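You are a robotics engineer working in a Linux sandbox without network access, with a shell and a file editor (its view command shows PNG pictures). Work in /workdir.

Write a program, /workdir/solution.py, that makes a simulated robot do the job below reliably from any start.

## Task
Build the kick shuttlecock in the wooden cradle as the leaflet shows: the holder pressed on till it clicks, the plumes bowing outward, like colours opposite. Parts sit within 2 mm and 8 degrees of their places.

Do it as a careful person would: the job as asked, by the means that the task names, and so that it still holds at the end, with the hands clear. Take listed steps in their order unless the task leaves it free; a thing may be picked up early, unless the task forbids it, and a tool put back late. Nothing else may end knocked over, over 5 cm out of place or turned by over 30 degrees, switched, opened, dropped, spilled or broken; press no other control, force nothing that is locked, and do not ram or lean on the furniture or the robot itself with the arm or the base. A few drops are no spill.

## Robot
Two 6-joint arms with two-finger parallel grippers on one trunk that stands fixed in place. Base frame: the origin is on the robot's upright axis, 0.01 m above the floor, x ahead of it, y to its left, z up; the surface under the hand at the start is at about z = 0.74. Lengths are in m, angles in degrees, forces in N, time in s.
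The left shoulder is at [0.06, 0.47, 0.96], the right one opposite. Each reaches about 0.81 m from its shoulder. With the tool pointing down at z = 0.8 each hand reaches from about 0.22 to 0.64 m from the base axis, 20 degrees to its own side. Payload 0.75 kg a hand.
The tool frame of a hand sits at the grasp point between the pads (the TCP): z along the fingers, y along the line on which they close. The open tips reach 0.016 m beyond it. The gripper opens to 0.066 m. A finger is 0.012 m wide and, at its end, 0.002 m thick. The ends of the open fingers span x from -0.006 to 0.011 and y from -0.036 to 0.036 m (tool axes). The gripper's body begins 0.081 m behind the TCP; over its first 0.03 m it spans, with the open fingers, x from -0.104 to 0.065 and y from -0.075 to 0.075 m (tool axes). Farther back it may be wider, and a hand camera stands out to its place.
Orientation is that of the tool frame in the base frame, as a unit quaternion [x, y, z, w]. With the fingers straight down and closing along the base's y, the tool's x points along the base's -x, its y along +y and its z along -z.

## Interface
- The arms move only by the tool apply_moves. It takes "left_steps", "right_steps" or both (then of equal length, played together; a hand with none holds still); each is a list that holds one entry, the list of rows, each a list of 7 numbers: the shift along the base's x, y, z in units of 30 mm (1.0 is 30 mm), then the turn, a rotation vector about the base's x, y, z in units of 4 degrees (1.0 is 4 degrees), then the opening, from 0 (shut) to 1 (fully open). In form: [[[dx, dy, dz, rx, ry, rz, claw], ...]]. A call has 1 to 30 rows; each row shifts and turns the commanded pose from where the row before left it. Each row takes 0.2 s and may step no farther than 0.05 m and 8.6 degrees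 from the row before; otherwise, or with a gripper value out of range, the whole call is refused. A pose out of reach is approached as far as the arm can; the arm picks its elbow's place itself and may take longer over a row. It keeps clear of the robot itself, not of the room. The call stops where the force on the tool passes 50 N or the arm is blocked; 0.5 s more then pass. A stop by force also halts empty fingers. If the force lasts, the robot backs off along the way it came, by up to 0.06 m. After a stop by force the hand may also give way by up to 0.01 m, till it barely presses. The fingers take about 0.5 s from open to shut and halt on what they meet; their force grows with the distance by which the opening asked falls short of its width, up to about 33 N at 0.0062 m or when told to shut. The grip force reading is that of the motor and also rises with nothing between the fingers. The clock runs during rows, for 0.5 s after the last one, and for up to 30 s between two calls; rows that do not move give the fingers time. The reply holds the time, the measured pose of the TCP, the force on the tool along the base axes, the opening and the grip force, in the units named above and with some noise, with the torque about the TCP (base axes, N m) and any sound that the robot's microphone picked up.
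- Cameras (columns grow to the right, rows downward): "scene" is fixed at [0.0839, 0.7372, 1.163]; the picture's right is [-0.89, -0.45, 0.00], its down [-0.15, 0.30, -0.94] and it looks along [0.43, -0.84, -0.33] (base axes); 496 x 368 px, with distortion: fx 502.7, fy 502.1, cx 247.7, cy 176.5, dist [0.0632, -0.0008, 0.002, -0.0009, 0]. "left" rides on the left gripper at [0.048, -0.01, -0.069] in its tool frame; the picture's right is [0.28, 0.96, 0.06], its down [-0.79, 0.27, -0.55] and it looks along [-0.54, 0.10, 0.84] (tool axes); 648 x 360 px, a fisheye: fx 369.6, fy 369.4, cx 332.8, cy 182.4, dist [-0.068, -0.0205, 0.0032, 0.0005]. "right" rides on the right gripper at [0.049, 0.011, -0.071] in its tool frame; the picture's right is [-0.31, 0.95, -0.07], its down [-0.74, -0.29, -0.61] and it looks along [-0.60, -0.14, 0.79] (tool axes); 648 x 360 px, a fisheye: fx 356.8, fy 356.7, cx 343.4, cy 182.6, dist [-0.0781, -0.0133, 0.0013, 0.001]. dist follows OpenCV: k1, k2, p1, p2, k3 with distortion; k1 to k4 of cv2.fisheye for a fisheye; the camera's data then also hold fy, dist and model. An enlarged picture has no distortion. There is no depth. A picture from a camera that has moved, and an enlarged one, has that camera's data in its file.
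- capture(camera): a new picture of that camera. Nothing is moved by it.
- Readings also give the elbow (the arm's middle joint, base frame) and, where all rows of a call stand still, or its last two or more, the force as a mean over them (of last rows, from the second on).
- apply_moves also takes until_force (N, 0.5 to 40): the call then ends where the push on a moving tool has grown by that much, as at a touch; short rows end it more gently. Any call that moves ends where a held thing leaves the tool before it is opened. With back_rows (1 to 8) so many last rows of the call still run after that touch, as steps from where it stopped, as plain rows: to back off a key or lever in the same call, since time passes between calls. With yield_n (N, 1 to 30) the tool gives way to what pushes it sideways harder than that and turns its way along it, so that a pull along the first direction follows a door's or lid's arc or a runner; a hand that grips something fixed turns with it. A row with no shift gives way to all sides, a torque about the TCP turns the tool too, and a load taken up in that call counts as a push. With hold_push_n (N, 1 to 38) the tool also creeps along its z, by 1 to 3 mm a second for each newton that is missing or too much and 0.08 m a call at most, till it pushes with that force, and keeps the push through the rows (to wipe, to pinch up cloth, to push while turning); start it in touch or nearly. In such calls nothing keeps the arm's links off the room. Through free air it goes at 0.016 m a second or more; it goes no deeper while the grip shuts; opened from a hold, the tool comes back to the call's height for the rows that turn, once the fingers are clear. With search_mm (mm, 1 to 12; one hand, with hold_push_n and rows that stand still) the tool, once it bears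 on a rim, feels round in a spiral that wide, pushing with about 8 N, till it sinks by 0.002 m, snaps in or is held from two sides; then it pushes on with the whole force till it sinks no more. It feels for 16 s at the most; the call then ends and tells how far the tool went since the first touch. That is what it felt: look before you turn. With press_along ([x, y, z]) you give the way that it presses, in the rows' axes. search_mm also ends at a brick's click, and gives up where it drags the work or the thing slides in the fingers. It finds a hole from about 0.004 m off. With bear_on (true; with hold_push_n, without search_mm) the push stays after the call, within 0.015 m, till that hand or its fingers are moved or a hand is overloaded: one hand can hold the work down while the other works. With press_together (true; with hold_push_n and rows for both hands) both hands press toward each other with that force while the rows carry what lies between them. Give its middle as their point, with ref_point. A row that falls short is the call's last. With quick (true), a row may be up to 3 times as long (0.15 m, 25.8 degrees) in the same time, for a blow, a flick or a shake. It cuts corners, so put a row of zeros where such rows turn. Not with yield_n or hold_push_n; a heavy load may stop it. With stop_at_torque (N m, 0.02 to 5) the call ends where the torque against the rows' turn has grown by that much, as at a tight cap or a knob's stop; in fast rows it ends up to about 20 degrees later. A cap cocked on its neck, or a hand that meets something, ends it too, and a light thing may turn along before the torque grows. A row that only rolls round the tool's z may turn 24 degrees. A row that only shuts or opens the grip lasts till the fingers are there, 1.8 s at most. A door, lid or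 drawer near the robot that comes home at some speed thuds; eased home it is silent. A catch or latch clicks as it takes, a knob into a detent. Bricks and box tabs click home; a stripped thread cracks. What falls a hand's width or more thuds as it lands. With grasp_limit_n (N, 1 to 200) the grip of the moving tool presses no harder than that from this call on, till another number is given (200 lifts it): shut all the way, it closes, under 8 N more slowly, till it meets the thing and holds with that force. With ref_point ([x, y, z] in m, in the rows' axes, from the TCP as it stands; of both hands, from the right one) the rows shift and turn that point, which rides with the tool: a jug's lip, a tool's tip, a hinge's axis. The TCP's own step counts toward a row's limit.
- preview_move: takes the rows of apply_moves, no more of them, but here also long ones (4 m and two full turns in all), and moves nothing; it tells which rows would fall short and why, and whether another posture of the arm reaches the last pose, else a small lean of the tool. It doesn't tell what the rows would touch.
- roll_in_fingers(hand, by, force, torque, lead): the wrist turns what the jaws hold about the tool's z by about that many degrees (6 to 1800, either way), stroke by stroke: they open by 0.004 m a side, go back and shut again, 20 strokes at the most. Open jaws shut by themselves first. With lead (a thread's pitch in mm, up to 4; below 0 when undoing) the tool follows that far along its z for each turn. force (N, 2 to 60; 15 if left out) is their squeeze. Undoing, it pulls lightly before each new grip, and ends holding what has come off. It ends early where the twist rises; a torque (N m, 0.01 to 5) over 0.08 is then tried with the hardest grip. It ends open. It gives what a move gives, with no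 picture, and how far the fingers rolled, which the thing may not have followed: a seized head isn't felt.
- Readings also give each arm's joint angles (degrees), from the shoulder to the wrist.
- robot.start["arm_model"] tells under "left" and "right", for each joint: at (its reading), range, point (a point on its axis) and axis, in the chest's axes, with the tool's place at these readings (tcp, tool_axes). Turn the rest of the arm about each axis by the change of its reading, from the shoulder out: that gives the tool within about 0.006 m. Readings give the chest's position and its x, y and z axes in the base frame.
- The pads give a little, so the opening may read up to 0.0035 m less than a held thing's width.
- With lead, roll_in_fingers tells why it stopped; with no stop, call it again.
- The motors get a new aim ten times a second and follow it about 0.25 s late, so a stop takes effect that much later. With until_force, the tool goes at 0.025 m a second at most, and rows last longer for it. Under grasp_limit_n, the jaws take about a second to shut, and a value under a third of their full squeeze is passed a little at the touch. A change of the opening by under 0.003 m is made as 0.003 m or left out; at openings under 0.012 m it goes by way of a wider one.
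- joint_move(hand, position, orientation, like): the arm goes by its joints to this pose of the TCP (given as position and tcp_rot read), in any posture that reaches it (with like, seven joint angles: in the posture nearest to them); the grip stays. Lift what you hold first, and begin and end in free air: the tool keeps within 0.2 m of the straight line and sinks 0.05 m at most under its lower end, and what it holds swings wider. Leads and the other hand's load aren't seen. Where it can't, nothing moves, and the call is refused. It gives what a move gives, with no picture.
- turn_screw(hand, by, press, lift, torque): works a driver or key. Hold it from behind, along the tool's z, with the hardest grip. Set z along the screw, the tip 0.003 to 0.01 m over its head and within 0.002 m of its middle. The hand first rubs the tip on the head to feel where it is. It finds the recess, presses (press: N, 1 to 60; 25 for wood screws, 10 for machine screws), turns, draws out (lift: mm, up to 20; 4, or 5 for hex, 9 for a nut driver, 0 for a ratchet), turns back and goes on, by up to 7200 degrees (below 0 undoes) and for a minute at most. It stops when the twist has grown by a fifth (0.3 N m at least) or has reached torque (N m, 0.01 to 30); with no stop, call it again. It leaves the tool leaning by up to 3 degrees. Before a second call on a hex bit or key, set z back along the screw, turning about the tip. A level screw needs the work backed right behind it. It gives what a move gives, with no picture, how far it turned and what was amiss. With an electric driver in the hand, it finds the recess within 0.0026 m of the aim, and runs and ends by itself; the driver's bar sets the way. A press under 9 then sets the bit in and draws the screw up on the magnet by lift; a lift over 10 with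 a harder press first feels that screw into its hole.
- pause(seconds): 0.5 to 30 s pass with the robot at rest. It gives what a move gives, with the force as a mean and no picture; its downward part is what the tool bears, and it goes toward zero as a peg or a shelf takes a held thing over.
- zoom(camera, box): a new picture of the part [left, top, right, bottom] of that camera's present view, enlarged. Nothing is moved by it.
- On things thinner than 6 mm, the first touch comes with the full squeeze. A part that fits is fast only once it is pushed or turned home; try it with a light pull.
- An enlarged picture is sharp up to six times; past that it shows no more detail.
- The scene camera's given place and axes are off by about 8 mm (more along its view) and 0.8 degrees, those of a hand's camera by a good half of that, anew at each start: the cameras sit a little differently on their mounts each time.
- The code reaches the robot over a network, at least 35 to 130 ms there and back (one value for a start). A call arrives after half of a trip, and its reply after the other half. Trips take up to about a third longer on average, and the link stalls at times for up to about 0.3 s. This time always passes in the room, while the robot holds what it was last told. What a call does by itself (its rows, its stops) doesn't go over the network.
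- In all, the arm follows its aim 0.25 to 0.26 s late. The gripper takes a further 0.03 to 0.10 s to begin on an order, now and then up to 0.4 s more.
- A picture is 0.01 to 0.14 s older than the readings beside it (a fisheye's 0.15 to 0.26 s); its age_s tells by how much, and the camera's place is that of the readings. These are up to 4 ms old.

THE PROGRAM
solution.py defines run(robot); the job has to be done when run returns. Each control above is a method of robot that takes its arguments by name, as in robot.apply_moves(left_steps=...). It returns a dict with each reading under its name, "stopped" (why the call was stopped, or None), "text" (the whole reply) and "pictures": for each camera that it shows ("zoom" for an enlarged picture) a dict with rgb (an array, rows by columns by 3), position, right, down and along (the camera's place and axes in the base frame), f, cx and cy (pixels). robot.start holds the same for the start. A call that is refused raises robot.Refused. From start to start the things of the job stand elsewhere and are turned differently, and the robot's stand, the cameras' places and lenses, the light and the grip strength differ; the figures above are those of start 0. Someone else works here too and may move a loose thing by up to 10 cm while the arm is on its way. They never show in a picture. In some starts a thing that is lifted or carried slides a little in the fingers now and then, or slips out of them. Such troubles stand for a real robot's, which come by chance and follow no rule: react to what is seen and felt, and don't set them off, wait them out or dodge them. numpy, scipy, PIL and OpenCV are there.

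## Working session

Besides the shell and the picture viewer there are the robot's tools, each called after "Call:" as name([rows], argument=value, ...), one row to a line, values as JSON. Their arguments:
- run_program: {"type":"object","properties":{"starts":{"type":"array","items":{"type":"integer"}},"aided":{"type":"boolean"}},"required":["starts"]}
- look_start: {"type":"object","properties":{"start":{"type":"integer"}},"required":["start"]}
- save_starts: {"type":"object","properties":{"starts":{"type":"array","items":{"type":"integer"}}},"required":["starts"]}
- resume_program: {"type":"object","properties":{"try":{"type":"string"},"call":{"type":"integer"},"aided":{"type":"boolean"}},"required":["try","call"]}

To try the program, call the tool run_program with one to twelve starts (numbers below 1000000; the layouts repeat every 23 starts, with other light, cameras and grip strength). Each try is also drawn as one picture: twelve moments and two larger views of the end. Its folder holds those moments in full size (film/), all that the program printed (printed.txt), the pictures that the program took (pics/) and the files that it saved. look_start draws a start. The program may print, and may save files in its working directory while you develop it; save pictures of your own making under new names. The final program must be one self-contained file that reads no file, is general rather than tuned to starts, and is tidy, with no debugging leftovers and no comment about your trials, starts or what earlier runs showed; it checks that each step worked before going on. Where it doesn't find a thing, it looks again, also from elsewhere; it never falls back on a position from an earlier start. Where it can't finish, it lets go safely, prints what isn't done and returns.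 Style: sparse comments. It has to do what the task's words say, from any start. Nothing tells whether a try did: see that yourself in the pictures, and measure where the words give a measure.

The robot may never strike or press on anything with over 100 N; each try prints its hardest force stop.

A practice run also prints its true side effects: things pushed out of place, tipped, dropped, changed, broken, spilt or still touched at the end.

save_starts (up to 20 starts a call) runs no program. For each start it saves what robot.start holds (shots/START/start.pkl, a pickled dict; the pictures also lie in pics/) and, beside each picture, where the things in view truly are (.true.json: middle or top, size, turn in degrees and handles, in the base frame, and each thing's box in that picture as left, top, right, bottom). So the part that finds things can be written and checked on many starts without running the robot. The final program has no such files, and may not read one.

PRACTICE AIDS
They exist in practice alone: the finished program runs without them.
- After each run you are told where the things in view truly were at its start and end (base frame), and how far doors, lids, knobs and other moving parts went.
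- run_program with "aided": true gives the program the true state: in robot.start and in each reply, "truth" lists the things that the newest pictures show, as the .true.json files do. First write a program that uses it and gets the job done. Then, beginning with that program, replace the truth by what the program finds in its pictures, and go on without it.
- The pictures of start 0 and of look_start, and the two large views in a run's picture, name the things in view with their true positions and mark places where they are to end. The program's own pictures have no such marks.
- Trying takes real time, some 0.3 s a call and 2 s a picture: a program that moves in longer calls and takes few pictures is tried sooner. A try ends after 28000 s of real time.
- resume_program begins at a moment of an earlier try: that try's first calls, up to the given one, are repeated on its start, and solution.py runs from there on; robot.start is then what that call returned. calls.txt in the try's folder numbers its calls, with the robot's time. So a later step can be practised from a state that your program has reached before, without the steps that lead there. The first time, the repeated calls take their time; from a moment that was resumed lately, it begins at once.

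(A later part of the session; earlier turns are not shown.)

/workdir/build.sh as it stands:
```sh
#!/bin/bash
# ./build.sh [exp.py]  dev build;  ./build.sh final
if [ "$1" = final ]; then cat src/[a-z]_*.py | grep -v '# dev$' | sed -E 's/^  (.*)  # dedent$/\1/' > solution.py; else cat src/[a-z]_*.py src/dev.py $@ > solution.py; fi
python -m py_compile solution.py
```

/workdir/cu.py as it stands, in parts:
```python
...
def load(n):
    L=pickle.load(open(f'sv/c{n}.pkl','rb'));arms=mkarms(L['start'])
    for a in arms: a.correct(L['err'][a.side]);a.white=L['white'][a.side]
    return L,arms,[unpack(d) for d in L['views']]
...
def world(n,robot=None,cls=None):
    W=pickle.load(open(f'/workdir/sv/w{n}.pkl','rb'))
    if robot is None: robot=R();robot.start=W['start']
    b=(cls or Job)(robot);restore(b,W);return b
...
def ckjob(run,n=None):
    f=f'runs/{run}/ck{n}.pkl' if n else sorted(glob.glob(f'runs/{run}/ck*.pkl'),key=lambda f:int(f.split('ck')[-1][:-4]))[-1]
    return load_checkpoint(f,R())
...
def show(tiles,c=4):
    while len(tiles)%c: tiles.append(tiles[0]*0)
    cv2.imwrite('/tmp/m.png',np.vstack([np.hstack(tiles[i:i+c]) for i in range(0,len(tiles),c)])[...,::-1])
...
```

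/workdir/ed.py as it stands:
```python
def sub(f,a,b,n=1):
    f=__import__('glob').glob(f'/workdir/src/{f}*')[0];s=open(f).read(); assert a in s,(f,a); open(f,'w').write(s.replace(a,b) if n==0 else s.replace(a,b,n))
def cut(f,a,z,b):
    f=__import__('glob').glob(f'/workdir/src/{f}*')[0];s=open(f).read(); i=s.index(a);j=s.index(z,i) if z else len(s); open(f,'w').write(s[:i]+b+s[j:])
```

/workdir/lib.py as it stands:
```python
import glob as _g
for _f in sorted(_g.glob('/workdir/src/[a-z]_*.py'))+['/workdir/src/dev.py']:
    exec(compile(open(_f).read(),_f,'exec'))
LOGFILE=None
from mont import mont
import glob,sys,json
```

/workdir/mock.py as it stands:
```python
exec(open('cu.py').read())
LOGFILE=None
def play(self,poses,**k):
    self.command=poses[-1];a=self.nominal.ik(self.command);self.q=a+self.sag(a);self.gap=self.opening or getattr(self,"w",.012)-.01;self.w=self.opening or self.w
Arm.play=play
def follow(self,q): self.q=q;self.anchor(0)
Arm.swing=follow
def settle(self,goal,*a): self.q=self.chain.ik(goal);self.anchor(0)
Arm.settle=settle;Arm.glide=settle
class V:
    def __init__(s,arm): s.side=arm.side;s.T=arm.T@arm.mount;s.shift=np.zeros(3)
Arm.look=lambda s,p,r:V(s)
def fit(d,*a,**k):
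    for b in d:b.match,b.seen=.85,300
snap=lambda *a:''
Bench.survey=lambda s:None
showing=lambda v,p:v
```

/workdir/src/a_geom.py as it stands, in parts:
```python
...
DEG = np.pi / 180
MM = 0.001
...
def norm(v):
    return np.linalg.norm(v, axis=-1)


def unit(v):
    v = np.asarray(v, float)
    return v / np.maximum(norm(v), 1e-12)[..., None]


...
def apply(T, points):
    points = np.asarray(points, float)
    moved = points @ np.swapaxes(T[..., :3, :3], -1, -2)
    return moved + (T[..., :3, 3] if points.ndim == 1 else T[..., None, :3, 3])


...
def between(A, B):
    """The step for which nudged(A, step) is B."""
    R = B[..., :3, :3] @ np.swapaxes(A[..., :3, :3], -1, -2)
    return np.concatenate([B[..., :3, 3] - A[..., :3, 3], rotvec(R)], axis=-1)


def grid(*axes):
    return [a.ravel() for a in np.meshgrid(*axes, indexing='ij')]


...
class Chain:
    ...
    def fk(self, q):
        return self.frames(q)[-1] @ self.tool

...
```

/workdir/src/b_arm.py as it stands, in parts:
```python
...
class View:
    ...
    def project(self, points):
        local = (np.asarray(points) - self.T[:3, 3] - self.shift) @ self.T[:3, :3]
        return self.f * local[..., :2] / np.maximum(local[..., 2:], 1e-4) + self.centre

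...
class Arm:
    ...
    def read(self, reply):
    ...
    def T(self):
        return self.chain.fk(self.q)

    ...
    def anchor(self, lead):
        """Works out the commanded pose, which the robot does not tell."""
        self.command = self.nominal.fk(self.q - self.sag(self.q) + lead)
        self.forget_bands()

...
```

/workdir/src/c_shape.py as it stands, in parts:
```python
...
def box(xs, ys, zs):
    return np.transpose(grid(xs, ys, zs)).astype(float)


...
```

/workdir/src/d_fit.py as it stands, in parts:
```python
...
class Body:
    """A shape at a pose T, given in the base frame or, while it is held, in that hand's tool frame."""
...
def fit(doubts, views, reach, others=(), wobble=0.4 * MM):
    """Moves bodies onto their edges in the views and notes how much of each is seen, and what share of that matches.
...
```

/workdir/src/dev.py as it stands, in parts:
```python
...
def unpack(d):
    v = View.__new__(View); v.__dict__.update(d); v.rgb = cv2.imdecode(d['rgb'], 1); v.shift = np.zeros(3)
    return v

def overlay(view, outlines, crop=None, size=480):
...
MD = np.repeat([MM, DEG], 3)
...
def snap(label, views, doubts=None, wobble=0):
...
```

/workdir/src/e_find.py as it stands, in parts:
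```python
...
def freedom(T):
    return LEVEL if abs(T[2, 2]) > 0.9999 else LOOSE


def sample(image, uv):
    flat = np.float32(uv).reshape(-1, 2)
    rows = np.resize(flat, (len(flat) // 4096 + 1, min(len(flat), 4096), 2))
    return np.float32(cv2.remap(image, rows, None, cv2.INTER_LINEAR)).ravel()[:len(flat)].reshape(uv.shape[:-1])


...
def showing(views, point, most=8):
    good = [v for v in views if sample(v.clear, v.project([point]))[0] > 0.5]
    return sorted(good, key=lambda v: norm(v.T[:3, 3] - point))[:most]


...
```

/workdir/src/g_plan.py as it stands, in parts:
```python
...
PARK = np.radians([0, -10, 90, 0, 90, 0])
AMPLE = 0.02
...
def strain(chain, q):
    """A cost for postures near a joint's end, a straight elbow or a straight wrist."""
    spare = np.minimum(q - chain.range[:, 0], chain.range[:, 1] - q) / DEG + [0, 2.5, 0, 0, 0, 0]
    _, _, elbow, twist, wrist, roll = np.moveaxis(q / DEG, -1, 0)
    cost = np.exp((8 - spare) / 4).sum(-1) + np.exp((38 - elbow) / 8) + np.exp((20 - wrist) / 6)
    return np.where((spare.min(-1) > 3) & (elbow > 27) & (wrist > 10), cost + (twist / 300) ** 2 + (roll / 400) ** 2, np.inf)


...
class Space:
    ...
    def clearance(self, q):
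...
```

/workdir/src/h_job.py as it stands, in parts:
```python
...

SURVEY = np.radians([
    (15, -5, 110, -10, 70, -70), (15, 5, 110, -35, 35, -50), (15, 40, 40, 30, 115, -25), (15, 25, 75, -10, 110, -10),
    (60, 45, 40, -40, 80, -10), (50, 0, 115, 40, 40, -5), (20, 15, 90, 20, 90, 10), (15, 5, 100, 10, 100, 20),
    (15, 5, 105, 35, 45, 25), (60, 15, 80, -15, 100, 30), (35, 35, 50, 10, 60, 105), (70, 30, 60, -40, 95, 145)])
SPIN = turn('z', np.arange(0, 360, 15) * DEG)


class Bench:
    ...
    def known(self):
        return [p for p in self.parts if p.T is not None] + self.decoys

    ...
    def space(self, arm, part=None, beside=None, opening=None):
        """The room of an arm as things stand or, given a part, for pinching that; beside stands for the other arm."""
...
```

```bash
cd /workdir && cat > t70.py <<'EOF'
exec(open('cu.py').read())
LOGFILE=None
r='043_start26';b=ckjob(r,490);snap.job=b
V=[unpack(d) for d in pickle.load(open(f'runs/{r}/views3.pkl','rb'))]
tiles=[]
for p in b.plumes[:2]:
    body=Body(p.shape,p.T,p.scale);vs=showing(V,apply(p.T,p.mark))
    fit({body:freedom(p.T)},vs,5*MM,[o for o in b.known() if o not in b.plumes[:2]])
    print(p.T[:3,3],len(vs),body.match,body.seen,between(p.T,body.T)/MD)
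    if body.match<0.6: tiles+=[overlay(v,fit.outlines,1.6,320) for v in vs]
if tiles: show(tiles)
EOF
OMP_NUM_THREADS=1 python t70.py
```

```text
[ 0.35 -0.05  0.76] 8 0.7557597395924834 593.1713729380017 [ 0.06  0.33 -0.12 -0.13 -0.01 -0.09]
[0.24 0.03 0.76] 0 0.0 0.0 [-0.  0.  0.  0.  0.  0.]
```

```bash
cd /workdir && cat > t71.py <<'EOF'
exec(open('cu.py').read())
LOGFILE=None
xs=np.arange(0.76,0.19,-0.04);ys=np.arange(0.5,-0.51,-0.05)
for r,k in (('041_start26',1),('043_start26',3)):
    V=[unpack(d) for d in pickle.load(open(f'runs/{r}/views{k}.pkl','rb'))]
    P=box(xs,ys,[0.76])
    c=sum(sample(v.clear,v.project(P))>0.5 for v in V).reshape(len(xs),-1)
    for x,row in zip(xs,c): print('%.2f'%x,' '.join('%2d'%n for n in row))
    print()
pts=[]
for n in [n for n in range(20) if n!=11]:
    b=world(n)
    for p in b.parts:
        m=apply(p.T,p.mark)
        if m[0]<0.3 or m[0]>0.66 or abs(m[1])>0.27: print(n,p.name,m[:2].round(2))
EOF
OMP_NUM_THREADS=1 python t71.py
```

```text
0.76 11 12 12 13 14 12 12 13 15 14 14 15 15 12 11 13 13 13 13 12 13
0.72 12 13 13 13 13 13 12 12 16 14 15 15 13 11 12 13 13 13 13 11 11
0.68 12 13 13 13 13 12 13 14 15 14 15 15 13 11 11 13 12 12 10 10  9
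0.64 11 11 12 12 13 11 11 15 14 13 15 15 13 11 11 13 12 11  9 10  8
0.60  9  9 11 10 13 12 11 12 13 13 13 12 12 10 13 13 11 10  9  9  7
0.56  8  9  9 11 13 11 10 11 11 11 12 11 13 11 10 11 10 10  9  8  5
0.52  7  9  9 11 11 10 10 11  9  8 12 11 10 11  9  8 10  9  9  6  5
0.48  6  8  8 10  8  8  8  8  9  8  7  8 10  8  8  8  9  9  6  6  6
0.44  6  6  7  6  8  8  7  7  7  8  9  7  8  8  7  8  8  6  7  7  4
0.40  7  8  8  6  6  7  7  6  8  7  8  6  7  7  7  6  6  5  6  5  2
0.36  4  7  7  6  6  5  9  8  8  7  8  7  9  8  7  5  7  7  7  6  3
0.32  2  7  7  6  7  7  7  7  7  7  8  8  9  7  7  6  7  7  7  4  3
0.28  3  5  7  7  7  7  7  5  7  6  5  6  5  6  7  7  7  6  6  4  3
0.24  3  3  6  6  5  5  4  3  3  3  3  2  3  4  4  4  5  4  3  2  2
0.20  3  3  3  4  5  4  1  1  1  1  0  1  1  1  2  3  4  4  3  3  3

0.76  9 10  9  8  8  9  9 11 12 14 14 12 10  9  8  8  9 11  8  7  8
0.72  8 10 11 10  8  8  9 12 11 14 14 13 10  9  8  9 10 11  7  7  7
0.68  7 10 10 10  9  8 10 12 11 13 13 13 13 10  8  9 10  8  8  8  6
0.64  7  8 11 10  9  9 10 12 12 12 13 12 12 10  9  9 11 10  9  8  6
0.60  8  9 10 11 10 10 10 10 11 11 12 11 11  9  8 10 11 11  8  8  5
0.56  6  8  8  9 10 11  9  9 10 10  9 11  9  8 10 10 10  9  9  8  5
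0.52  7  9  9 11 10 11  9 10  9  9  9  9  9  9 10 10  8  8  9  6  5
0.48  7  8  8 10 10 10 11 10  9  9 10 11 11 11 11 10  9  9  7  6  6
0.44  7  8  8  9 10 10  9 11 10  9  9 10 10 10  9  7  9  7  8  8  8
0.40  8  8  8  8  8  9  8  9  9  9  8  9 10 10  8  6  7  9  9  8  6
0.36  6  7  7  7  4  5  6  9  7  8  8  8  7  8  7  4  5  6  6  6  5
0.32  5  6  7  6  4  4  4  4  4  6  6  6  4  5  3  4  5  7  6  6  3
0.28  4  6  6  5  3  3  4  3  2  3  2  1  2  2  3  4  4  5  4  5  2
0.24  2  3  3  3  3  2  1  1  0  0  0  0  0  1  1  2  3  4  3  3  1
0.20  1  1  1  1  1  1  1  1  0  0  0  0  0  1  1  1  2  2  1  1  1

0 feather holder [ 0.28 -0.2 ]
0 green plume [ 0.66 -0.23]
1 rubber foot [ 0.28 -0.19]
1 feather holder [ 0.27 -0.02]
2 feather holder [0.3  0.11]
2 green plume [ 0.26 -0.17]
3 pink plume [0.27 0.03]
5 feather holder [ 0.28 -0.1 ]
5 green plume [0.7  0.09]
6 green plume [0.72 0.06]
7 feather holder [ 0.28 -0.08]
8 rubber foot [0.4  0.32]
12 feather holder [0.28 0.06]
12 pink plume [ 0.68 -0.29]
12 green plume [ 0.65 -0.3 ]
13 feather holder [0.29 0.12]
14 feather holder [ 0.29 -0.22]
15 green plume [ 0.64 -0.39]
15 green plume [ 0.34 -0.29]
16 rubber foot [ 0.45 -0.31]
16 pink plume [ 0.25 -0.2 ]
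16 green plume [ 0.66 -0.24]
17 green plume [ 0.64 -0.33]
18 rubber foot [0.35 0.35]
18 feather holder [0.26 0.07]
18 red disc [0.37 0.29]
18 yellow disc [0.5 0.3]
18 steel washer [0.43 0.29]
19 pink plume [ 0.67 -0.12]
19 pink plume [0.29 0.01]
```

```bash
cd /workdir && cat > t72.py <<'EOF'
exec(open('mock.py').read())
LOGFILE=None
b=world(3);a=b.arms['left']
for x in b.arms.values(): x.q=PARK;x.anchor(0)
def aim(q):
    C=a.chain.fk(q)@a.mount;d=C[...,:3,:3]@unit(np.array([0,-0.1,1]));o=C[...,:3,3]
    return o+d*((0.75-o[...,2])/d[...,2])[...,None],o,a.chain.fk(q)[...,:3,3]
for q in SURVEY: print(q/DEG,*[v.round(2) for v in aim(q)])
Q=np.transpose(grid(np.arange(30,76,5),np.arange(-10,46,5),np.arange(40,120,5),np.arange(-40,41,10),np.arange(40,116,5),np.arange(-60,151,15)))*DEG
Q=Q[np.random.default_rng(0).choice(len(Q),200000)]
p,o,t=aim(Q)
ok=(norm(p[:,:2]-(0.27,0.03))<0.02)&(t[:,2]>0.95)&(o[:,2]<1.06)&(o[:,0]>0.3)
Q=Q[ok];c=b.space(a).clearance(Q);Q=Q[c>0.9*AMPLE]
W=np.array([40,40,30,14,14,9])
d=norm((Q[:,None]-SURVEY[:-1])*W)+norm((Q[:,None]-SURVEY[1:])*W)-norm((SURVEY[1:]-SURVEY[:-1])*W)
for k in np.argsort(d.min(1))[:10]: print(Q[k]/DEG,d[k].argmin(),d[k].min().round(1),strain(a.chain,Q[k]).round(2),*[v.round(2) for v in aim(Q[k])])
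EOF
OMP_NUM_THREADS=1 python t72.py
```

```text
[ 15.  -5. 110. -10.  70. -70.] [0.44 0.37 0.75] [0.37 0.47 1.07] [0.4  0.42 0.99]
[ 15.   5. 110. -35.  35. -50.] [0.72 0.36 0.75] [0.47 0.46 1.03] [0.53 0.42 0.98]
[ 15.  40.  40.  30. 115. -25.] [0.48 0.06 0.75] [0.48 0.33 1.1 ] [0.5  0.26 1.04]
[ 15.  25.  75. -10. 110. -10.] [0.41 0.46 0.75] [0.41 0.39 1.08] [0.43 0.41 0.99]
[ 60.  45.  40. -40.  80. -10.] [ 0.82 -0.09  0.75] [0.4  0.06 1.05] [0.47 0.02 1.01]
[ 50.   0. 115.  40.  40.  -5.] [ 0.41 -0.16  0.75] [0.22 0.15 1.02] [0.27 0.09 0.98]
[20. 15. 90. 20. 90. 10.] [0.39 0.23 0.75] [0.36 0.29 1.06] [0.39 0.28 0.98]
[ 15.   5. 100.  10. 100.  20.] [0.31 0.38 0.75] [0.31 0.35 1.09] [0.33 0.37 1.  ]
[ 15.   5. 105.  35.  45.  25.] [0.69 0.2  0.75] [0.41 0.27 1.05] [0.48 0.28 0.99]
[ 60.  15.  80. -15. 100.  30.] [0.44 0.23 0.75] [0.23 0.16 1.09] [0.3  0.17 1.02]
[ 35.  35.  50.  10.  60. 105.] [0.71 0.07 0.75] [0.53 0.06 1.12] [0.56 0.09 1.04]
[ 70.  30.  60. -40.  95. 145.] [0.63 0.42 0.75] [ 0.32 -0.02  1.08] [0.35 0.06 1.04]
[ 50.  15.  85.  10.  85. -45.] 4 3.6 0.02 [0.27 0.03 0.75] [0.3  0.2  1.06] [0.3  0.14 0.99]
[ 50.  10.  95.  10.  75. -60.] 4 4.8 0.02 [0.25 0.03 0.75] [0.31 0.21 1.03] [0.3  0.15 0.97]
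[ 30.  10. 100.  30.  85. -45.] 5 4.8 0.02 [0.25 0.04 0.75] [0.31 0.29 1.03] [0.31 0.21 0.97]
[ 65.  25.  75. -10.  85. -60.] 4 5.0 0.03 [0.28 0.04 0.75] [0.3  0.12 1.04] [0.29 0.07 0.96]
[ 40.  15.  90.  20.  85. -45.] 4 7.0 0.02 [0.27 0.04 0.75] [0.32 0.24 1.04] [0.32 0.17 0.97]
[ 40.  35.  60.  20. 105. -45.] 3 7.3 0.12 [0.27 0.04 0.75] [0.38 0.19 1.04] [0.37 0.13 0.97]
[45. 35. 65. 30. 95. 30.] 9 8.8 0.05 [0.29 0.03 0.75] [0.31 0.09 1.04] [0.32 0.07 0.95]
[ 65.  40.  50. -10. 105. -60.] 4 9.3 0.29 [0.28 0.05 0.75] [0.32 0.08 1.05] [0.3  0.05 0.97]
[40. 40. 60. 40. 95. 75.] 9 11.3 0.12 [0.28 0.04 0.75] [0.37 0.05 1.04] [0.36 0.06 0.95]
[ 55.  45.  40.  10. 115. -15.] 3 11.6 1.26 [0.28 0.03 0.75] [0.31 0.1  1.06] [0.32 0.06 0.97]
```

```bash
cd /workdir && cat > /tmp/e.py <<'EOF'
from ed import *
cut('h_','SURVEY = np.radians([','SPIN =','''SURVEY = np.radians([
    (15, -5, 110, -10, 70, -70), (15, 5, 110, -35, 35, -50), (15, 40, 40, 30, 115, -25), (15, 25, 75, -10, 110, -10),
    (60, 45, 40, -40, 80, -10), (50, 15, 85, 10, 85, -45), (50, 0, 115, 40, 40, -5), (20, 15, 90, 20, 90, 10),
    (15, 5, 100, 10, 100, 20), (15, 5, 105, 35, 45, 25), (60, 15, 80, -15, 100, 30), (35, 35, 50, 10, 60, 105),
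    (70, 30, 60, -40, 95, 145)])
''')
EOF
PYTHONPATH=. python /tmp/e.py; ./build.sh; sed -n 1,14p src/h_job.py; mkdir -p old/src_045; cp src/*.py old/src_045; df -h . | tail -1; du -sh runs
```

```text
# ---------------------------------------------------------------- the bench

SURVEY = np.radians([
    (15, -5, 110, -10, 70, -70), (15, 5, 110, -35, 35, -50), (15, 40, 40, 30, 115, -25), (15, 25, 75, -10, 110, -10),
    (60, 45, 40, -40, 80, -10), (50, 15, 85, 10, 85, -45), (50, 0, 115, 40, 40, -5), (20, 15, 90, 20, 90, 10),
    (15, 5, 100, 10, 100, 20), (15, 5, 105, 35, 45, 25), (60, 15, 80, -15, 100, 30), (35, 35, 50, 10, 60, 105),
    (70, 30, 60, -40, 95, 145)])
SPIN = turn('z', np.arange(0, 360, 15) * DEG)


class Bench:
    """The arms, the parts and the room round them."""
/dev/vda        252G   15G   67G  19% /
12G	runs
```

Call:
run_program(starts=[23,24,25,28,29,30,31,32,35,49])

```text
start 23: the program ran to its end; ended at 1265 s after 681 calls; force stops 0; side effects: none; picture: runs/045_start23/film.png
truly, at the start (base frame, m): rubber foot middle [0.358, -0.084, 0.753], turned -109.0 degrees; steel washer middle [0.487, 0.064, 0.758], turned -73.0 degrees; red disc middle [0.418, 0.065, 0.759], turned 81.0 degrees; yellow disc middle [0.556, 0.064, 0.759], turned -72.0 degrees; pink plume middle [0.587, -0.059, 0.743], turned 7.0 degrees; green plume middle [0.415, 0.192, 0.743], turned 28.0 degrees; pink plume middle [0.645, -0.075, 0.743], turned -14.0 degrees; green plume middle [0.669, -0.19, 0.745], turned 128.0 degrees; feather holder middle [0.274, -0.198, 0.753], turned 111.0 degrees; feather block middle [0.504, -0.173, 0.751], turned -110.0 degrees; peg board middle [0.493, 0.065, 0.752], turned -90.0 degrees; folded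 red t-shirt middle [0.579, -0.462, 0.771], turned -87.0 degrees; tension disc middle [0.533, 0.152, 0.76], turned 95.0 degrees; folded red t-shirt middle [0.582, -0.458, 0.75], turned -90.0 degrees; tension disc middle [0.527, 0.215, 0.76], turned 95.0 degrees; tension buffer middle [0.602, 0.159, 0.754], turned 95.0 degrees
truly, at the end (base frame, m): rubber foot middle [0.468, -0.065, 0.764], turned -137.0 degrees; steel washer middle [0.468, -0.065, 0.762], turned -41.0 degrees; red disc middle [0.468, -0.065, 0.764], turned 114.0 degrees; yellow disc middle [0.468, -0.065, 0.767], turned -101.0 degrees; pink plume middle [0.469, -0.035, 0.839], turned 91.0 degrees; green plume middle [0.498, -0.067, 0.839], turned 2.0 degrees; pink plume middle [0.468, -0.095, 0.839], turned -89.0 degrees; green plume middle [0.438, -0.068, 0.839], turned -179.0 degrees; feather holder middle [0.468, -0.065, 0.781], turned -89.0 degrees; folded red t-shirt middle [0.579, -0.462, 0.771], turned -87.0 degrees; folded red t-shirt middle [0.582, -0.458, 0.75], turned -90.0 degrees; spool seat middle [0.542, 0.631, 0.745], turned 99.0 degrees
The shuttlecock is built.

start 24: the program ran to its end; ended at 1268 s after 668 calls; force stops 0; side effects: none; picture: runs/045_start24/film.png
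truly, at the start (base frame, m): rubber foot middle [0.278, -0.188, 0.763], turned -87.0 degrees; steel washer middle [0.432, -0.006, 0.768], turned -91.0 degrees; red disc middle [0.363, 0.007, 0.769], turned -102.0 degrees; yellow disc middle [0.501, -0.018, 0.769], turned 68.0 degrees; pink plume middle [0.46, 0.073, 0.753], turned 61.0 degrees; green plume middle [0.496, -0.152, 0.763], turned 50.0 degrees; pink plume middle [0.339, -0.101, 0.754], turned -175.0 degrees; green plume middle [0.578, -0.128, 0.753], turned 94.0 degrees; feather holder middle [0.272, -0.021, 0.763], turned 48.0 degrees; feather block middle [0.43, -0.223, 0.761], turned -111.0 degrees; tension disc middle [0.516, 0.15, 0.77], turned 55.0 degrees; peg board middle [0.438, -0.007, 0.762], turned -100.0 degrees; tension disc middle [0.554, 0.203, 0.77], turned 55.0 degrees; tension buffer middle [0.574, 0.108, 0.764], turned 55.0 degrees; brass pillar middle [0.612, 0.161, 0.773], turned 55.0 degrees; parts board middle [0.597, 0.132, 0.763], turned -125.0 degrees
truly, at the end (base frame, m): rubber foot middle [0.442, -0.095, 0.774], turned -176.0 degrees; steel washer middle [0.443, -0.094, 0.772], turned -91.0 degrees; red disc middle [0.442, -0.094, 0.775], turned -102.0 degrees; yellow disc middle [0.442, -0.095, 0.777], turned 110.0 degrees; pink plume middle [0.439, -0.125, 0.851], turned -102.0 degrees; green plume middle [0.472, -0.101, 0.851], turned -12.0 degrees; pink plume middle [0.452, -0.065, 0.851], turned 78.0 degrees; green plume middle [0.413, -0.085, 0.851], turned 168.0 degrees; feather holder middle [0.442, -0.095, 0.791], turned -12.0 degrees; folded red t-shirt middle [0.465, -0.507, 0.781], turned -100.0 degrees; folded red t-shirt middle [0.469, -0.504,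 0.76], turned -102.0 degrees; feather block middle [0.43, -0.223, 0.761], turned -111.0 degrees; spool seat middle [0.607, 0.596, 0.755], turned 105.0 degrees
The shuttlecock is built.

start 25: the program ran to its end; ended at 1087 s after 617 calls; force stops 0; side effects: none; picture: runs/045_start25/film.png
truly, at the start (base frame, m): rubber foot middle [0.503, 0.018, 0.762], turned -94.0 degrees; steel washer middle [0.465, 0.093, 0.768], turned 125.0 degrees; red disc middle [0.398, 0.092, 0.768], turned 106.0 degrees; yellow disc middle [0.533, 0.094, 0.768], turned 99.0 degrees; pink plume middle [0.586, -0.19, 0.753], turned 55.0 degrees; green plume middle [0.263, -0.128, 0.753], turned 128.0 degrees; pink plume middle [0.339, 0.029, 0.753], turned -155.0 degrees; green plume middle [0.49, -0.071, 0.753], turned 76.0 degrees; feather holder middle [0.3, 0.106, 0.762], turned 52.0 degrees; feather block middle [0.398, -0.156, 0.76], turned -98.0 degrees; peg board middle [0.471, 0.093, 0.761], turned -89.0 degrees; tension disc middle [0.567, 0.215, 0.769], turned 95.0 degrees; tension disc middle [0.562, 0.276, 0.769], turned 95.0 degrees; tension buffer middle [0.634, 0.221, 0.764], turned 95.0 degrees; folded red t-shirt middle [0.489, -0.424, 0.781], turned -96.0 degrees; brass pillar middle [0.629, 0.282, 0.773], turned 95.0 degrees
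truly, at the end (base frame, m): rubber foot middle [0.438, -0.015, 0.774], turned -107.0 degrees; steel washer middle [0.438, -0.015, 0.772], turned 159.0 degrees; red disc middle [0.438, -0.016, 0.774], turned -180.0 degrees; yellow disc middle [0.438, -0.015, 0.776], turned 114.0 degrees; pink plume middle [0.438, 0.014, 0.846], turned 84.0 degrees; green plume middle [0.467, -0.022, 0.846], turned -6.0 degrees; pink plume middle [0.435, -0.044, 0.846], turned -96.0 degrees; green plume middle [0.409, -0.012, 0.846], turned 174.0 degrees; feather holder middle [0.438, -0.015, 0.789], turned -6.0 degrees; folded red t-shirt middle [0.489, -0.424, 0.781], turned -96.0 degrees; folded red t-shirt middle [0.492, -0.421, 0.76], turned -99.0 degrees; tension disc middle [0.562, 0.276, 0.769], turned 95.0 degrees
The shuttlecock is built.

start 28: the program ran to its end; ended at 2710 s after 1379 calls; force stops 0; side effects: none; picture: runs/045_start28/film.png
truly, at the start (base frame, m): rubber foot middle [0.573, 0.013, 0.762], turned -77.0 degrees; steel washer middle [0.447, 0.185, 0.768], turned -91.0 degrees; red disc middle [0.52, 0.169, 0.768], turned 78.0 degrees; yellow disc middle [0.374, 0.2, 0.768], turned 101.0 degrees; pink plume middle [0.311, 0.007, 0.753], turned -60.0 degrees; green plume middle [0.672, 0.115, 0.753], turned -153.0 degrees; pink plume middle [0.405, 0.019, 0.76], turned -120.0 degrees; green plume middle [0.536, -0.146, 0.753], turned -92.0 degrees; feather holder middle [0.287, -0.105, 0.761], turned -130.0 degrees; feather block middle [0.473, -0.062, 0.759], turned -95.0 degrees; peg board middle [0.453, 0.183, 0.76], turned -102.0 degrees; folded red t-shirt middle [0.542, -0.353, 0.779], turned -93.0 degrees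; tension disc middle [0.525, 0.304, 0.767], turned 66.0 degrees; folded red t-shirt middle [0.545, -0.349, 0.758], turned -96.0 degrees; tension buffer middle [0.587, 0.276, 0.762], turned 66.0 degrees; tension disc middle [0.551, 0.362, 0.767], turned 66.0 degrees
truly, at the end (base frame, m): rubber foot middle [0.472, 0.053, 0.774], turned -61.0 degrees; steel washer middle [0.472, 0.054, 0.772], turned -64.0 degrees; red disc middle [0.472, 0.053, 0.774], turned 55.0 degrees; yellow disc middle [0.472, 0.053, 0.777], turned -1.0 degrees; pink plume middle [0.477, 0.086, 0.856], turned 89.0 degrees; green plume middle [0.505, 0.054, 0.856], turned -1.0 degrees; pink plume middle [0.472, 0.021, 0.856], turned -91.0 degrees; green plume middle [0.44, 0.058, 0.856], turned 178.0 degrees; feather holder middle [0.472, 0.053, 0.792], turned -1.0 degrees; folded red t-shirt middle [0.542, -0.353, 0.779], turned -93.0 degrees; tension disc middle [0.551, 0.362, 0.767], turned 66.0 degrees; folded red t-shirt middle [0.545, -0.349, 0.758], turned -96.0 degrees; tension disc middle [0.525, 0.304, 0.767], turned 66.0 degrees; brass pillar middle [0.613, 0.333, 0.772], turned 66.0 degrees; tension buffer middle [0.587, 0.276, 0.762], turned 66.0 degrees
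Trouble: the feather holder is not in its place
Trouble: the feather holder is not in its place
Trouble: the feather holder is not in its place
Trouble: the feather holder is not in its place
Trouble: the feather holder is not in its place
Trouble: the feather holder is not in its place
Trouble: the green plume is not in its place
The shuttlecock is built.

start 29: the program ran to its end; ended at 1354 s after 679 calls; force stops 0; side effects: none; picture: runs/045_start29/film.png
truly, at the start (base frame, m): rubber foot middle [0.318, 0.059, 0.754], turned 139.0 degrees; steel washer middle [0.458, 0.16, 0.76], turned 122.0 degrees; red disc middle [0.531, 0.183, 0.761], turned -56.0 degrees; yellow disc middle [0.386, 0.137, 0.761], turned 124.0 degrees; pink plume middle [0.605, 0.046, 0.745], turned -23.0 degrees; green plume middle [0.69, 0.092, 0.745], turned -175.0 degrees; pink plume middle [0.494, -0.16, 0.745], turned -118.0 degrees; green plume middle [0.459, -0.031, 0.745], turned 120.0 degrees; feather holder middle [0.318, -0.038, 0.754], turned 9.0 degrees; peg board middle [0.464, 0.162, 0.753], turned -73.0 degrees; tension disc middle [0.504, 0.272, 0.761], turned 112.0 degrees; tension disc middle [0.479, 0.335, 0.761], turned 112.0 degrees; feather block middle [0.527, -0.087, 0.752], turned -79.0 degrees; tension buffer middle [0.572, 0.3, 0.755], turned 112.0 degrees; brass pillar middle [0.548, 0.362, 0.763], turned 112.0 degrees; parts board middle [0.565, 0.333, 0.753], turned -68.0 degrees
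truly, at the end (base frame, m): rubber foot middle [0.5, 0.037, 0.767], turned -147.0 degrees; steel washer middle [0.5, 0.036, 0.764], turned -178.0 degrees; red disc middle [0.5, 0.036, 0.767], turned -27.0 degrees; yellow disc middle [0.5, 0.036, 0.77], turned -147.0 degrees; pink plume middle [0.508, 0.005, 0.849], turned -80.0 degrees; green plume middle [0.533, 0.042, 0.849], turned 10.0 degrees; pink plume middle [0.494, 0.069, 0.849], turned 100.0 degrees; green plume middle [0.468, 0.032, 0.849], turned -170.0 degrees; feather holder middle [0.5, 0.037, 0.785], turned 10.0 degrees; tension disc middle [0.479, 0.335, 0.761], turned 112.0 degrees; brass pillar middle [0.548, 0.362, 0.763], turned 112.0 degrees; tension disc middle [0.504, 0.272, 0.761], turned 112.0 degrees; brass thumb nut middle [0.622, 0.389, 0.757], turned 112.0 degrees; parts board middle [0.565, 0.333, 0.753], turned -68.0 degrees; thread guide middle [0.646, 0.329, 0.78], turned 112.0 degrees; tension buffer middle [0.572, 0.3, 0.755], turned 112.0 degrees
Trouble: the feather holder is not where it was expected
The shuttlecock is built.

start 30: the program ran to its end; ended at 1452 s after 703 calls; force stops 0; side effects: none; picture: runs/045_start30/film.png
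truly, at the start (base frame, m): rubber foot middle [0.348, 0.098, 0.757], turned -158.0 degrees; steel washer middle [0.513, 0.04, 0.763], turned -115.0 degrees; red disc middle [0.583, 0.037, 0.763], turned -59.0 degrees; yellow disc middle [0.442, 0.041, 0.763], turned 89.0 degrees; pink plume middle [0.593, -0.084, 0.749], turned 144.0 degrees; green plume middle [0.416, -0.162, 0.749], turned 54.0 degrees; pink plume middle [0.382, -0.03, 0.749], turned -103.0 degrees; green plume middle [0.609, -0.129, 0.746], turned 31.0 degrees; feather holder middle [0.282, -0.084, 0.757], turned -143.0 degrees; feather block middle [0.497, -0.231, 0.755], turned -101.0 degrees; tension disc middle [0.526, 0.155, 0.763], turned 100.0 degrees; peg board middle [0.518, 0.039, 0.756], turned -91.0 degrees; tension disc middle [0.515, 0.214, 0.763], turned 100.0 degrees; tension buffer middle [0.591, 0.166, 0.758], turned 100.0 degrees; brass pillar middle [0.58, 0.226, 0.768], turned 100.0 degrees; parts board middle [0.59, 0.197, 0.756], turned -80.0 degrees
truly, at the end (base frame, m): rubber foot middle [0.475, -0.084, 0.769], turned 158.0 degrees; steel washer middle [0.474, -0.084, 0.767], turned 178.0 degrees; red disc middle [0.474, -0.084, 0.769], turned -74.0 degrees; yellow disc middle [0.474, -0.084, 0.772], turned 104.0 degrees; pink plume middle [0.476, -0.115, 0.845], turned -93.0 degrees; green plume middle [0.505, -0.084, 0.845], turned -3.0 degrees; pink plume middle [0.473, -0.054, 0.845], turned 87.0 degrees; green plume middle [0.445, -0.079, 0.845], turned 177.0 degrees; feather holder middle [0.475, -0.084, 0.786], turned -93.0 degrees; folded red t-shirt middle [0.553, -0.49, 0.775], turned -92.0 degrees; folded red t-shirt middle [0.556, -0.486, 0.754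], turned -95.0 degrees; feather block middle [0.497, -0.231, 0.755], turned -101.0 degrees
Trouble: the pink plume is not where it was expected
The shuttlecock is built.

start 31: the program ran to its end; ended at 1251 s after 677 calls; force stops 0; side effects: none; picture: runs/045_start31/film.png
truly, at the start (base frame, m): rubber foot middle [0.406, 0.32, 0.759], turned 67.0 degrees; steel washer middle [0.428, 0.228, 0.765], turned -50.0 degrees; red disc middle [0.494, 0.254, 0.766], turned 96.0 degrees; yellow disc middle [0.36, 0.202, 0.766], turned 117.0 degrees; pink plume middle [0.482, -0.079, 0.741], turned 84.0 degrees; green plume middle [0.325, -0.046, 0.749], turned -180.0 degrees; pink plume middle [0.632, 0.135, 0.751], turned 129.0 degrees; green plume middle [0.59, 0.088, 0.751], turned -77.0 degrees; feather holder middle [0.319, 0.085, 0.759], turned -37.0 degrees; peg board middle [0.432, 0.23, 0.758], turned -69.0 degrees; feather block middle [0.508, 0.007, 0.776], turned -91.0 degrees; tension disc middle [0.61, 0.373, 0.765], turned 126.0 degrees; tension disc middle [0.646, 0.323, 0.765], turned 126.0 degrees; brass pillar middle [0.664, 0.412, 0.769], turned 126.0 degrees
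truly, at the end (base frame, m): rubber foot middle [0.5, 0.122, 0.771], turned 172.0 degrees; steel washer middle [0.5, 0.123, 0.769], turned -2.0 degrees; red disc middle [0.501, 0.122, 0.771], turned 79.0 degrees; yellow disc middle [0.501, 0.122, 0.774], turned -138.0 degrees; pink plume middle [0.495, 0.091, 0.849], turned -92.0 degrees; green plume middle [0.531, 0.125, 0.849], turned -2.0 degrees; pink plume middle [0.505, 0.153, 0.849], turned 88.0 degrees; green plume middle [0.468, 0.119, 0.849], turned 178.0 degrees; feather holder middle [0.5, 0.122, 0.789], turned -92.0 degrees; tension disc middle [0.61, 0.373, 0.765], turned 126.0 degrees; folded red t-shirt middle [0.593, -0.279, 0.777], turned -90.0 degrees; peg board middle [0.432, 0.231, 0.758], turned -68.0 degrees; brass pillar middle [0.664, 0.412, 0.769], turned 126.0 degrees
The shuttlecock is built.

start 32: the program ran to its end; ended at 1230 s after 643 calls; force stops 0; side effects: none; picture: runs/045_start32/film.png
truly, at the start (base frame, m): 
truly, at the end (base frame, m): rubber foot middle [0.482, 0.02, 0.782], turned -68.0 degrees; steel washer middle [0.481, 0.02, 0.78], turned -13.0 degrees; red disc middle [0.481, 0.019, 0.782], turned -2.0 degrees; yellow disc middle [0.482, 0.019, 0.785], turned -46.0 degrees; pink plume middle [0.479, 0.051, 0.859], turned 87.0 degrees; green plume middle [0.513, 0.02, 0.859], turned -3.0 degrees; pink plume middle [0.477, -0.011, 0.859], turned -93.0 degrees; green plume middle [0.451, 0.025, 0.859], turned 177.0 degrees; feather holder middle [0.482, 0.02, 0.799], turned -3.0 degrees; folded red t-shirt middle [0.564, -0.384, 0.788], turned -91.0 degrees; folded red t-shirt middle [0.567, -0.38, 0.767], turned -94.0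 degrees; tension disc middle [0.543, 0.263, 0.776], turned 115.0 degrees; brass pillar middle [0.603, 0.292, 0.779], turned 115.0 degrees
The shuttlecock is built.

start 35: the program ran to its end; ended at 1381 s after 718 calls; force stops 0; side effects: none; picture: runs/045_start35/film.png
truly, at the start (base frame, m): rubber foot middle [0.315, -0.045, 0.766], turned -138.0 degrees; steel washer middle [0.512, -0.002, 0.772], turned -100.0 degrees; red disc middle [0.438, 0.017, 0.773], turned 71.0 degrees; yellow disc middle [0.585, -0.022, 0.773], turned 88.0 degrees; pink plume middle [0.653, -0.255, 0.759], turned -175.0 degrees; green plume middle [0.312, -0.215, 0.757], turned -167.0 degrees; pink plume middle [0.432, -0.071, 0.764], turned -36.0 degrees; green plume middle [0.597, -0.307, 0.757], turned -112.0 degrees; feather holder middle [0.28, 0.054, 0.766], turned -108.0 degrees; feather block middle [0.513, -0.233, 0.764], turned -98.0 degrees; peg board middle [0.517, -0.004, 0.765], turned -105.0 degrees; folded red t-shirt middle [0.508, -0.536, 0.783], turned -97.0 degrees; tension disc middle [0.607, 0.099, 0.772], turned 70.0 degrees; folded red t-shirt middle [0.511, -0.532, 0.762], turned -100.0 degrees; tension disc middle [0.629, 0.159, 0.772], turned 70.0 degrees; tension buffer middle [0.672, 0.075, 0.766], turned 70.0 degrees
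truly, at the end (base frame, m): rubber foot middle [0.463, -0.126, 0.779], turned -121.0 degrees; steel washer middle [0.464, -0.126, 0.777], turned -38.0 degrees; red disc middle [0.463, -0.126, 0.779], turned 89.0 degrees; yellow disc middle [0.463, -0.127, 0.782], turned 149.0 degrees; pink plume middle [0.456, -0.158, 0.861], turned -96.0 degrees; green plume middle [0.496, -0.128, 0.861], turned -6.0 degrees; pink plume middle [0.469, -0.094, 0.861], turned 84.0 degrees; green plume middle [0.43, -0.123, 0.861], turned 174.0 degrees; feather holder middle [0.463, -0.126, 0.797], turned -96.0 degrees; folded red t-shirt middle [0.508, -0.536, 0.783], turned -97.0 degrees; folded red t-shirt middle [0.511, -0.532, 0.762], turned -100.0 degrees; spool seat middle [0.624, 0.549, 0.757], turned 69.0 degrees; feather block middle [0.512, -0.233, 0.764], turned -98.0 degrees
Trouble: the green plume is not where it was expected
Trouble: the green plume is not where it was expected
The shuttlecock is built.

start 49: the program ran to its end; ended at 1765 s after 877 calls; force stops 0; side effects: none; picture: runs/045_start49/film.png
truly, at the start (base frame, m): rubber foot middle [0.605, 0.055, 0.771], turned 151.0 degrees; steel washer middle [0.525, 0.198, 0.777], turned 40.0 degrees; red disc middle [0.584, 0.154, 0.778], turned -127.0 degrees; yellow disc middle [0.467, 0.243, 0.778], turned 36.0 degrees; pink plume middle [0.409, -0.059, 0.763], turned 67.0 degrees; green plume middle [0.658, -0.04, 0.761], turned -16.0 degrees; pink plume middle [0.307, 0.043, 0.763], turned 81.0 degrees; green plume middle [0.531, 0.03, 0.771], turned 43.0 degrees; feather holder middle [0.314, -0.025, 0.771], turned -96.0 degrees; feather block middle [0.477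, -0.024, 0.769], turned -103.0 degrees; folded red t-shirt middle [0.502, -0.322, 0.789], turned -102.0 degrees; folded red t-shirt middle [0.505, -0.319, 0.768], turned -105.0 degrees; peg board middle [0.531, 0.195, 0.77], turned -127.0 degrees; tension disc middle [0.597, 0.294, 0.777], turned 60.0 degrees
truly, at the end (base frame, m): rubber foot middle [0.494, 0.091, 0.783], turned -135.0 degrees; steel washer middle [0.494, 0.091, 0.781], turned 69.0 degrees; red disc middle [0.494, 0.091, 0.784], turned -113.0 degrees; yellow disc middle [0.494, 0.091, 0.786], turned -25.0 degrees; pink plume middle [0.485, 0.06, 0.863], turned -104.0 degrees; green plume middle [0.463, 0.098, 0.863], turned 166.0 degrees; pink plume middle [0.501, 0.122, 0.863], turned 76.0 degrees; green plume middle [0.524, 0.079, 0.863], turned -14.0 degrees; feather holder middle [0.494, 0.091, 0.801], turned -104.0 degrees; folded red t-shirt middle [0.502, -0.322, 0.789], turned -102.0 degrees; folded red t-shirt middle [0.505, -0.319, 0.768], turned -105.0 degrees; tension disc middle [0.627, 0.347, 0.777], turned 60.0 degrees; tension disc middle [0.597, 0.294, 0.777], turned 60.0 degrees
Trouble: the pink plume is not in its place
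The shuttlecock is built.
```

```bash
cd /workdir; awk '/pick feather holder/{f=1} /done feather holder/{f=0} f' runs/045_start28/log.txt | grep -E "pick|TROUBLE|pressed|NOTE|off|    feather|holder \[|    yellow" | cut -c1-170 | head -90
```

```text
[682] pick feather holder left 0.391 0.035 [ 0.    0.   17.75] [ 0.12 -0.32 -0.94] [67.67 52.53 62.77  3.65 43.32 -3.6 ]
[730]     off [-1.32  1.09 30.7   0.36  0.23  0.07] [ 7.3 -6.9 -1.5] [-0.54  0.4  17.58]
[738]     off [-1.05  1.15 16.99  0.03  0.04 -0.24] [ 0.5 -1.4  1.4] [-0.47 -0.53 17.76]
[782]     off [-0.67  0.4  17.25 -0.02  0.16 -0.03] [ 0.5 -1.4  1.4] [-0.66  0.37 17.61]
[797]     off [-0.03  0.03 11.17  0.48  0.65  0.3 ] [-6.1  5.5  1.1] [-0.49  0.01 17.93]
[803]     off [ 0.23 -0.27  8.42  0.98  1.13  0.02] [-6.6  6.9  5. ] [-0.67  0.4  17.81]
[810]     off [ 0.29 -0.37  8.19  1.82  1.89 -0.21] [-7.4  9.   5.5] [-0.69  0.27 17.77]
[823]   pressed 16 [-1.7  2.4 17.5] [468.96  53.79 811.98] [-0.8   1.17 -4.91]
[843]   pressed 24 [ 4.2 -4.8 16. ] [464.93  56.9  795.91] [-3.57  2.5  -1.57]
[881]   pressed 32 [-1.6  2.5 25.3] [465.06  56.62 793.72] [ 1.1  -0.95  8.25]
[919]   pressed 40 [-1.4  2.4 30.7] [465.27  56.39 793.19] [ 1.   -0.65  9.32]
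[948]     off [ 0.07  0.11  4.48 -1.38 -0.09 -8.91]
[948] TROUBLE the feather holder is not in its place build>mount>release
[1025]     yellow disc 0.739 162.331 [-0.36  0.02 -0.72 -1.45 -0.66 -0.01]
[1027] feather holder [0.77]
[1051] pick feather holder left 0.45 0.035 [-0.   -0.   17.75] [-0.   -0.35 -0.94] [ 39.18  46.73  66.7   22.26  53.4  -60.61]
[1104]     off [-1.39 -1.31 29.92  0.22  0.72 -0.22] [ 5.5 -4.2  0.5] [-0.18  0.29 16.84]
[1110]     off [-0.16 -0.31 17.43  0.12  0.38  0.06] [ 1.4 -0.6  3.3] [ 0.03  0.25 17.01]
[1137]     off [-0.25 -0.26 17.41  0.55  0.24  0.14] [ 1.4 -0.6  3.3] [ 0.03  0.2  17.17]
[1147]     off [ 0.03  0.08 10.45  1.18  0.66 -0.05] [-0.4  1.   1.2] [-0.01  0.17 17.24]
[1154]     off [ 0.28 -0.33  8.76  1.71  0.81  0.01] [-7.1  7.4  4.7] [-0.03  0.55 17.  ]
[1162]     off [ 0.24 -0.3   8.59  2.43  1.04 -0.09] [-10.    8.1   6.7] [-0.01  0.5  17.02]
[1178]   pressed 16 [ 0.6 -2.4 17.7] [469.    51.01 810.1 ] [-0.47  1.1  -5.15]
[1206]   pressed 24 [ 6.1 -7.7 15.4] [467.6   55.07 796.01] [-1.33  5.68 -1.15]
[1258]   pressed 32 [ 0.4 -1.6 30. ] [467.86  55.08 795.35] [0.15 0.99 7.35]
[1318]   pressed 40 [ 5.  -6.4 32.9] [467.63  55.01 793.31] [-0.04  1.    7.63]
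[1352]     off [-0.19  0.33  4.81 -0.57 -0.02 -0.42]
[1352] TROUBLE the feather holder is not in its place build>mount>release
[1434]     yellow disc 0.682 83.571 [-0.63  0.75 -0.51 -0.9  -0.67 -0.01]
[1435] feather holder [0.8]
[1456] pick feather holder left 0.56 0.035 [ 0.    0.   17.75] [-0.03 -0.35 -0.94] [ 38.2   46.98  66.77  23.38  54.74 112.35]
[1556]     off [-1.28  2.62 29.21  0.28  0.38  0.24] [ 0.8 -1.  -2.8] [ 0.09  0.08 17.87]
[1567]     off [-0.48  0.31 16.06  0.84  0.3   0.3 ] [-4.5  7.4  1. ] [-0.09 -0.26 17.73]
[1607]     off [-0.46 -0.65 16.23  1.21  0.57  0.26] [-4.5  7.4  1. ] [-0.07 -0.1  17.58]
[1627]     off [ 0.7   0.12 10.87  0.93  0.7   0.06] [ 0.6  0.3 -0.8] [-0.08 -0.05 17.61]
[1637]     off [-0.38  0.28 10.8   0.95  0.62  0.1 ] [-1.4  4.1 -0.5] [-0.23 -0.08 17.72]
[1644]     off [-0.01  0.1   8.9   0.84  2.81 -0.44] [-5.   8.7  7.8] [-0.16 -0.17 16.75]
[1651]     off [ 0.04  0.04  8.66  0.67  2.9  -0.45] [-8.9  8.8  7. ] [-0.18 -0.15 16.78]
[1665]   pressed 16 [-1.   1.6 18.6] [465.48  55.14 808.32] [-0.87  0.29 -5.18]
[1690]   pressed 24 [ 6.3 -6.9 19.8] [462.64  55.81 793.71] [-5.34  0.47 -1.24]
[1740]   pressed 32 [-0.9  2.  27.5] [462.86  55.83 793.3 ] [-1.36 -0.45  7.59]
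[1798]   pressed 40 [ 5.6 -5.4 31.3] [462.69  55.46 791.13] [-1.45 -0.36  7.71]
[1832]     off [ -0.58   0.24   4.93  -0.83  -0.14 -11.15]
[1832] TROUBLE the feather holder is not in its place build>mount>release
[1910]     yellow disc 0.754 179.111 [-0.77  0.71 -0.2   0.5   0.77 -0.02]
[1911] feather holder [0.8]
[1932] pick feather holder left 0.588 0.035 [ 0.    0.   17.75] [-0.03 -0.35 -0.94] [ 38.17  47.16  66.38  23.48  55.14 112.27]
[1988]     off [ 4.71  2.6  33.07  2.05 -6.32 -1.84] [ 7.6 -5.1 -2. ] [ 0.   -0.89 16.9 ]
[1996]     off [-0.25 -2.22 16.77 -5.03 -1.53  1.63] [-7.7  4.6  1.3] [ 0.06 -0.21 17.17]
[2024]     off [ 0.06 -4.11 16.73 -8.96 -1.68  2.02] [-7.7  4.6  1.3] [-0.13  0.5  17.38]
[2045]     off [-0.26 -0.56 10.9  -0.27  0.07  0.11] [ 1.1 -0.6 -0.2] [-0.1   0.43 17.45]
[2062]     off [-0.85 -0.37 11.06 -0.    0.44  0.07] [-5.1  3.2 -0.5] [-0.16  0.44 17.34]
[2078]     off [-1.3  -0.13 11.02  0.2   0.5  -0.01] [-2.7  2.6 -1. ] [-0.13  0.45 17.26]
[2097]     off [-0.32 -0.38 11.53 -0.46  0.41  0.11] [-3.   2.1  0.2] [-0.13  0.44 17.51]
[2103]     off [-0.05 -0.9   7.96  0.55  0.45  0.02] [ 2.4 -2.5  6.1] [ 0.3   0.17 17.54]
[2109]     off [ 0.1  -1.1   8.09  0.71  0.47 -0.02] [ 0.4 -0.7  6.2] [ 0.22  0.31 17.3 ]
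[2114]     off [-0.54  0.18 17.03  1.91  1.09 -0.25] [-2.8  3.2 -1.8] [-0.06  0.37 16.98]
[2143]     off [-0.01  0.23 17.11  1.92  1.32 -0.31] [-2.8  3.2 -1.8] [-0.09  0.33 17.15]
[2159]     off [ 0.56 -0.49 12.48  1.56  1.03 -0.  ] [-6.   4.9  1.4] [-0.12  0.39 17.1 ]
[2176]     off [-0.2   0.05 12.22  1.63  1.27 -0.06] [0. 0. 0.] [-0.09  0.25 17.24]
[2181]     off [ 0.8  -0.32  7.74  3.52  1.48 -0.91] [ 2.7 -1.   6. ] [ 0.34  0.38 16.93]
[2188]     off [ 0.09  1.58  6.42  9.26  3.44 -1.77] [ 3.2 -1.5  6.1] [ 0.15 -0.05 17.26]
[2201]   pressed 16 [ 4.7 -3.4 13.4] [465.72  63.15 801.37] [-0.94  1.41 -3.68]
[2231]   pressed 24 [ 4.7 -2.4 18.6] [465.62  65.77 793.72] [ 0.68 -2.87  3.26]
[2277]   pressed 32 [-1.1  0.6 27.8] [465.9   65.57 793.37] [ 0.79 -5.62  7.8 ]
[2337]   pressed 40 [-1.9  2.3 32.7] [465.55  65.64 791.32] [ 0.74 -5.65  8.04]
[2374]     off [-0.07  1.47  4.97 -0.8   0.62 -0.26]
[2374] TROUBLE the feather holder is not in its place build>mount>release
[2455]     yellow disc 0.701 46.188 [-0.23  0.78 -0.32 -1.39 -0.11 -0.01]
[2456] feather holder [0.82]
[2467] pick feather holder left 0.602 0.035 [ 0.   -0.   17.75] [ 0.33  0.07 -0.94] [ 50.47  49.66  60.84 -16.81  60.39  67.97]
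[2525]     off [-1.34  1.49 35.87  1.59  1.23 -0.4 ] [ 0.2  0.5 -4. ] [-0.55 -0.31 18.55]
[2533]     off [ 0.04 -0.77 18.66 -0.01  0.74  0.01] [-0.2  0.3  2.1] [-0.87 -0.29 17.36]
[2562]     off [-0.05 -0.53 17.93 -0.06  0.15 -0.16] [-0.2  0.3  2.1] [-0.73 -0.5  18.31]
[2575]     off [ 0.19 -0.22 11.36  0.3   0.46  0.06] [ 5.1 -4.6 -0.7] [-0.81 -0.56 18.37]
[2581]     off [-0.   -0.17  6.87 -0.49  1.38 -0.96] [ 3.  -4.   7.5] [-0.28 -0.41 17.78]
[2593]   pressed 16 [-0.2  0.8 19.6] [466.49  55.39 811.63] [-0.42  0.09 -4.12]
[2614]   pressed 24 [ 6.8 -6.7 13.9] [461.41  54.9  795.91] [-0.18 -0.59 -1.54]
[2648]   pressed 32 [-0.6  2.8 25. ] [461.54  54.14 793.95] [4.96 0.3  7.98]
[2684]   pressed 40 [-0.5  3.7 32. ] [461.66  54.19 793.28] [5.25 0.75 8.96]
[2705]     off [-0.19  0.    5.1  -0.86  0.08  1.4 ]
[2705] TROUBLE the feather holder is not in its place build>mount>release
[2769]     yellow disc 0.705 69.468 [ 0.04  0.14 -0.19 -0.09 -0.05 -0.01]
[2770] feather holder [0.81]
[2780] pick feather holder left 0.912 0.035 [ 0.    0.   17.75] [-0.2  -0.62 -0.76] [30.89 50.23 68.59 50.32 58.5  77.42]
[2830]     off [-0.17 -1.13 32.84  1.02 -4.24  2.85] [ 7.7 -6.1 -2.4] [ 0.08 -0.78 18.39]
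[2837]     off [-0.15  0.07 17.79 -0.5  -0.22  0.13] [-9.   4.9  1.5] [-0.27 -0.7  18.33]
[2882]     off [ 0.33  0.4  17.5  -1.1   0.74  0.22] [-9.   4.9  1.5] [-0.03 -0.54 18.57]
[2892]     off [ 0.06 -0.13 10.96 -1.66  0.55  0.4 ] [ 0.9 -0.4  1.7] [-0.01 -0.62 18.42]
[2898]     off [-0.51 -0.79  8.07 -2.21  1.11  0.53] [-4.2  4.1  5.5] [ 0.18 -0.87 18.52]
```

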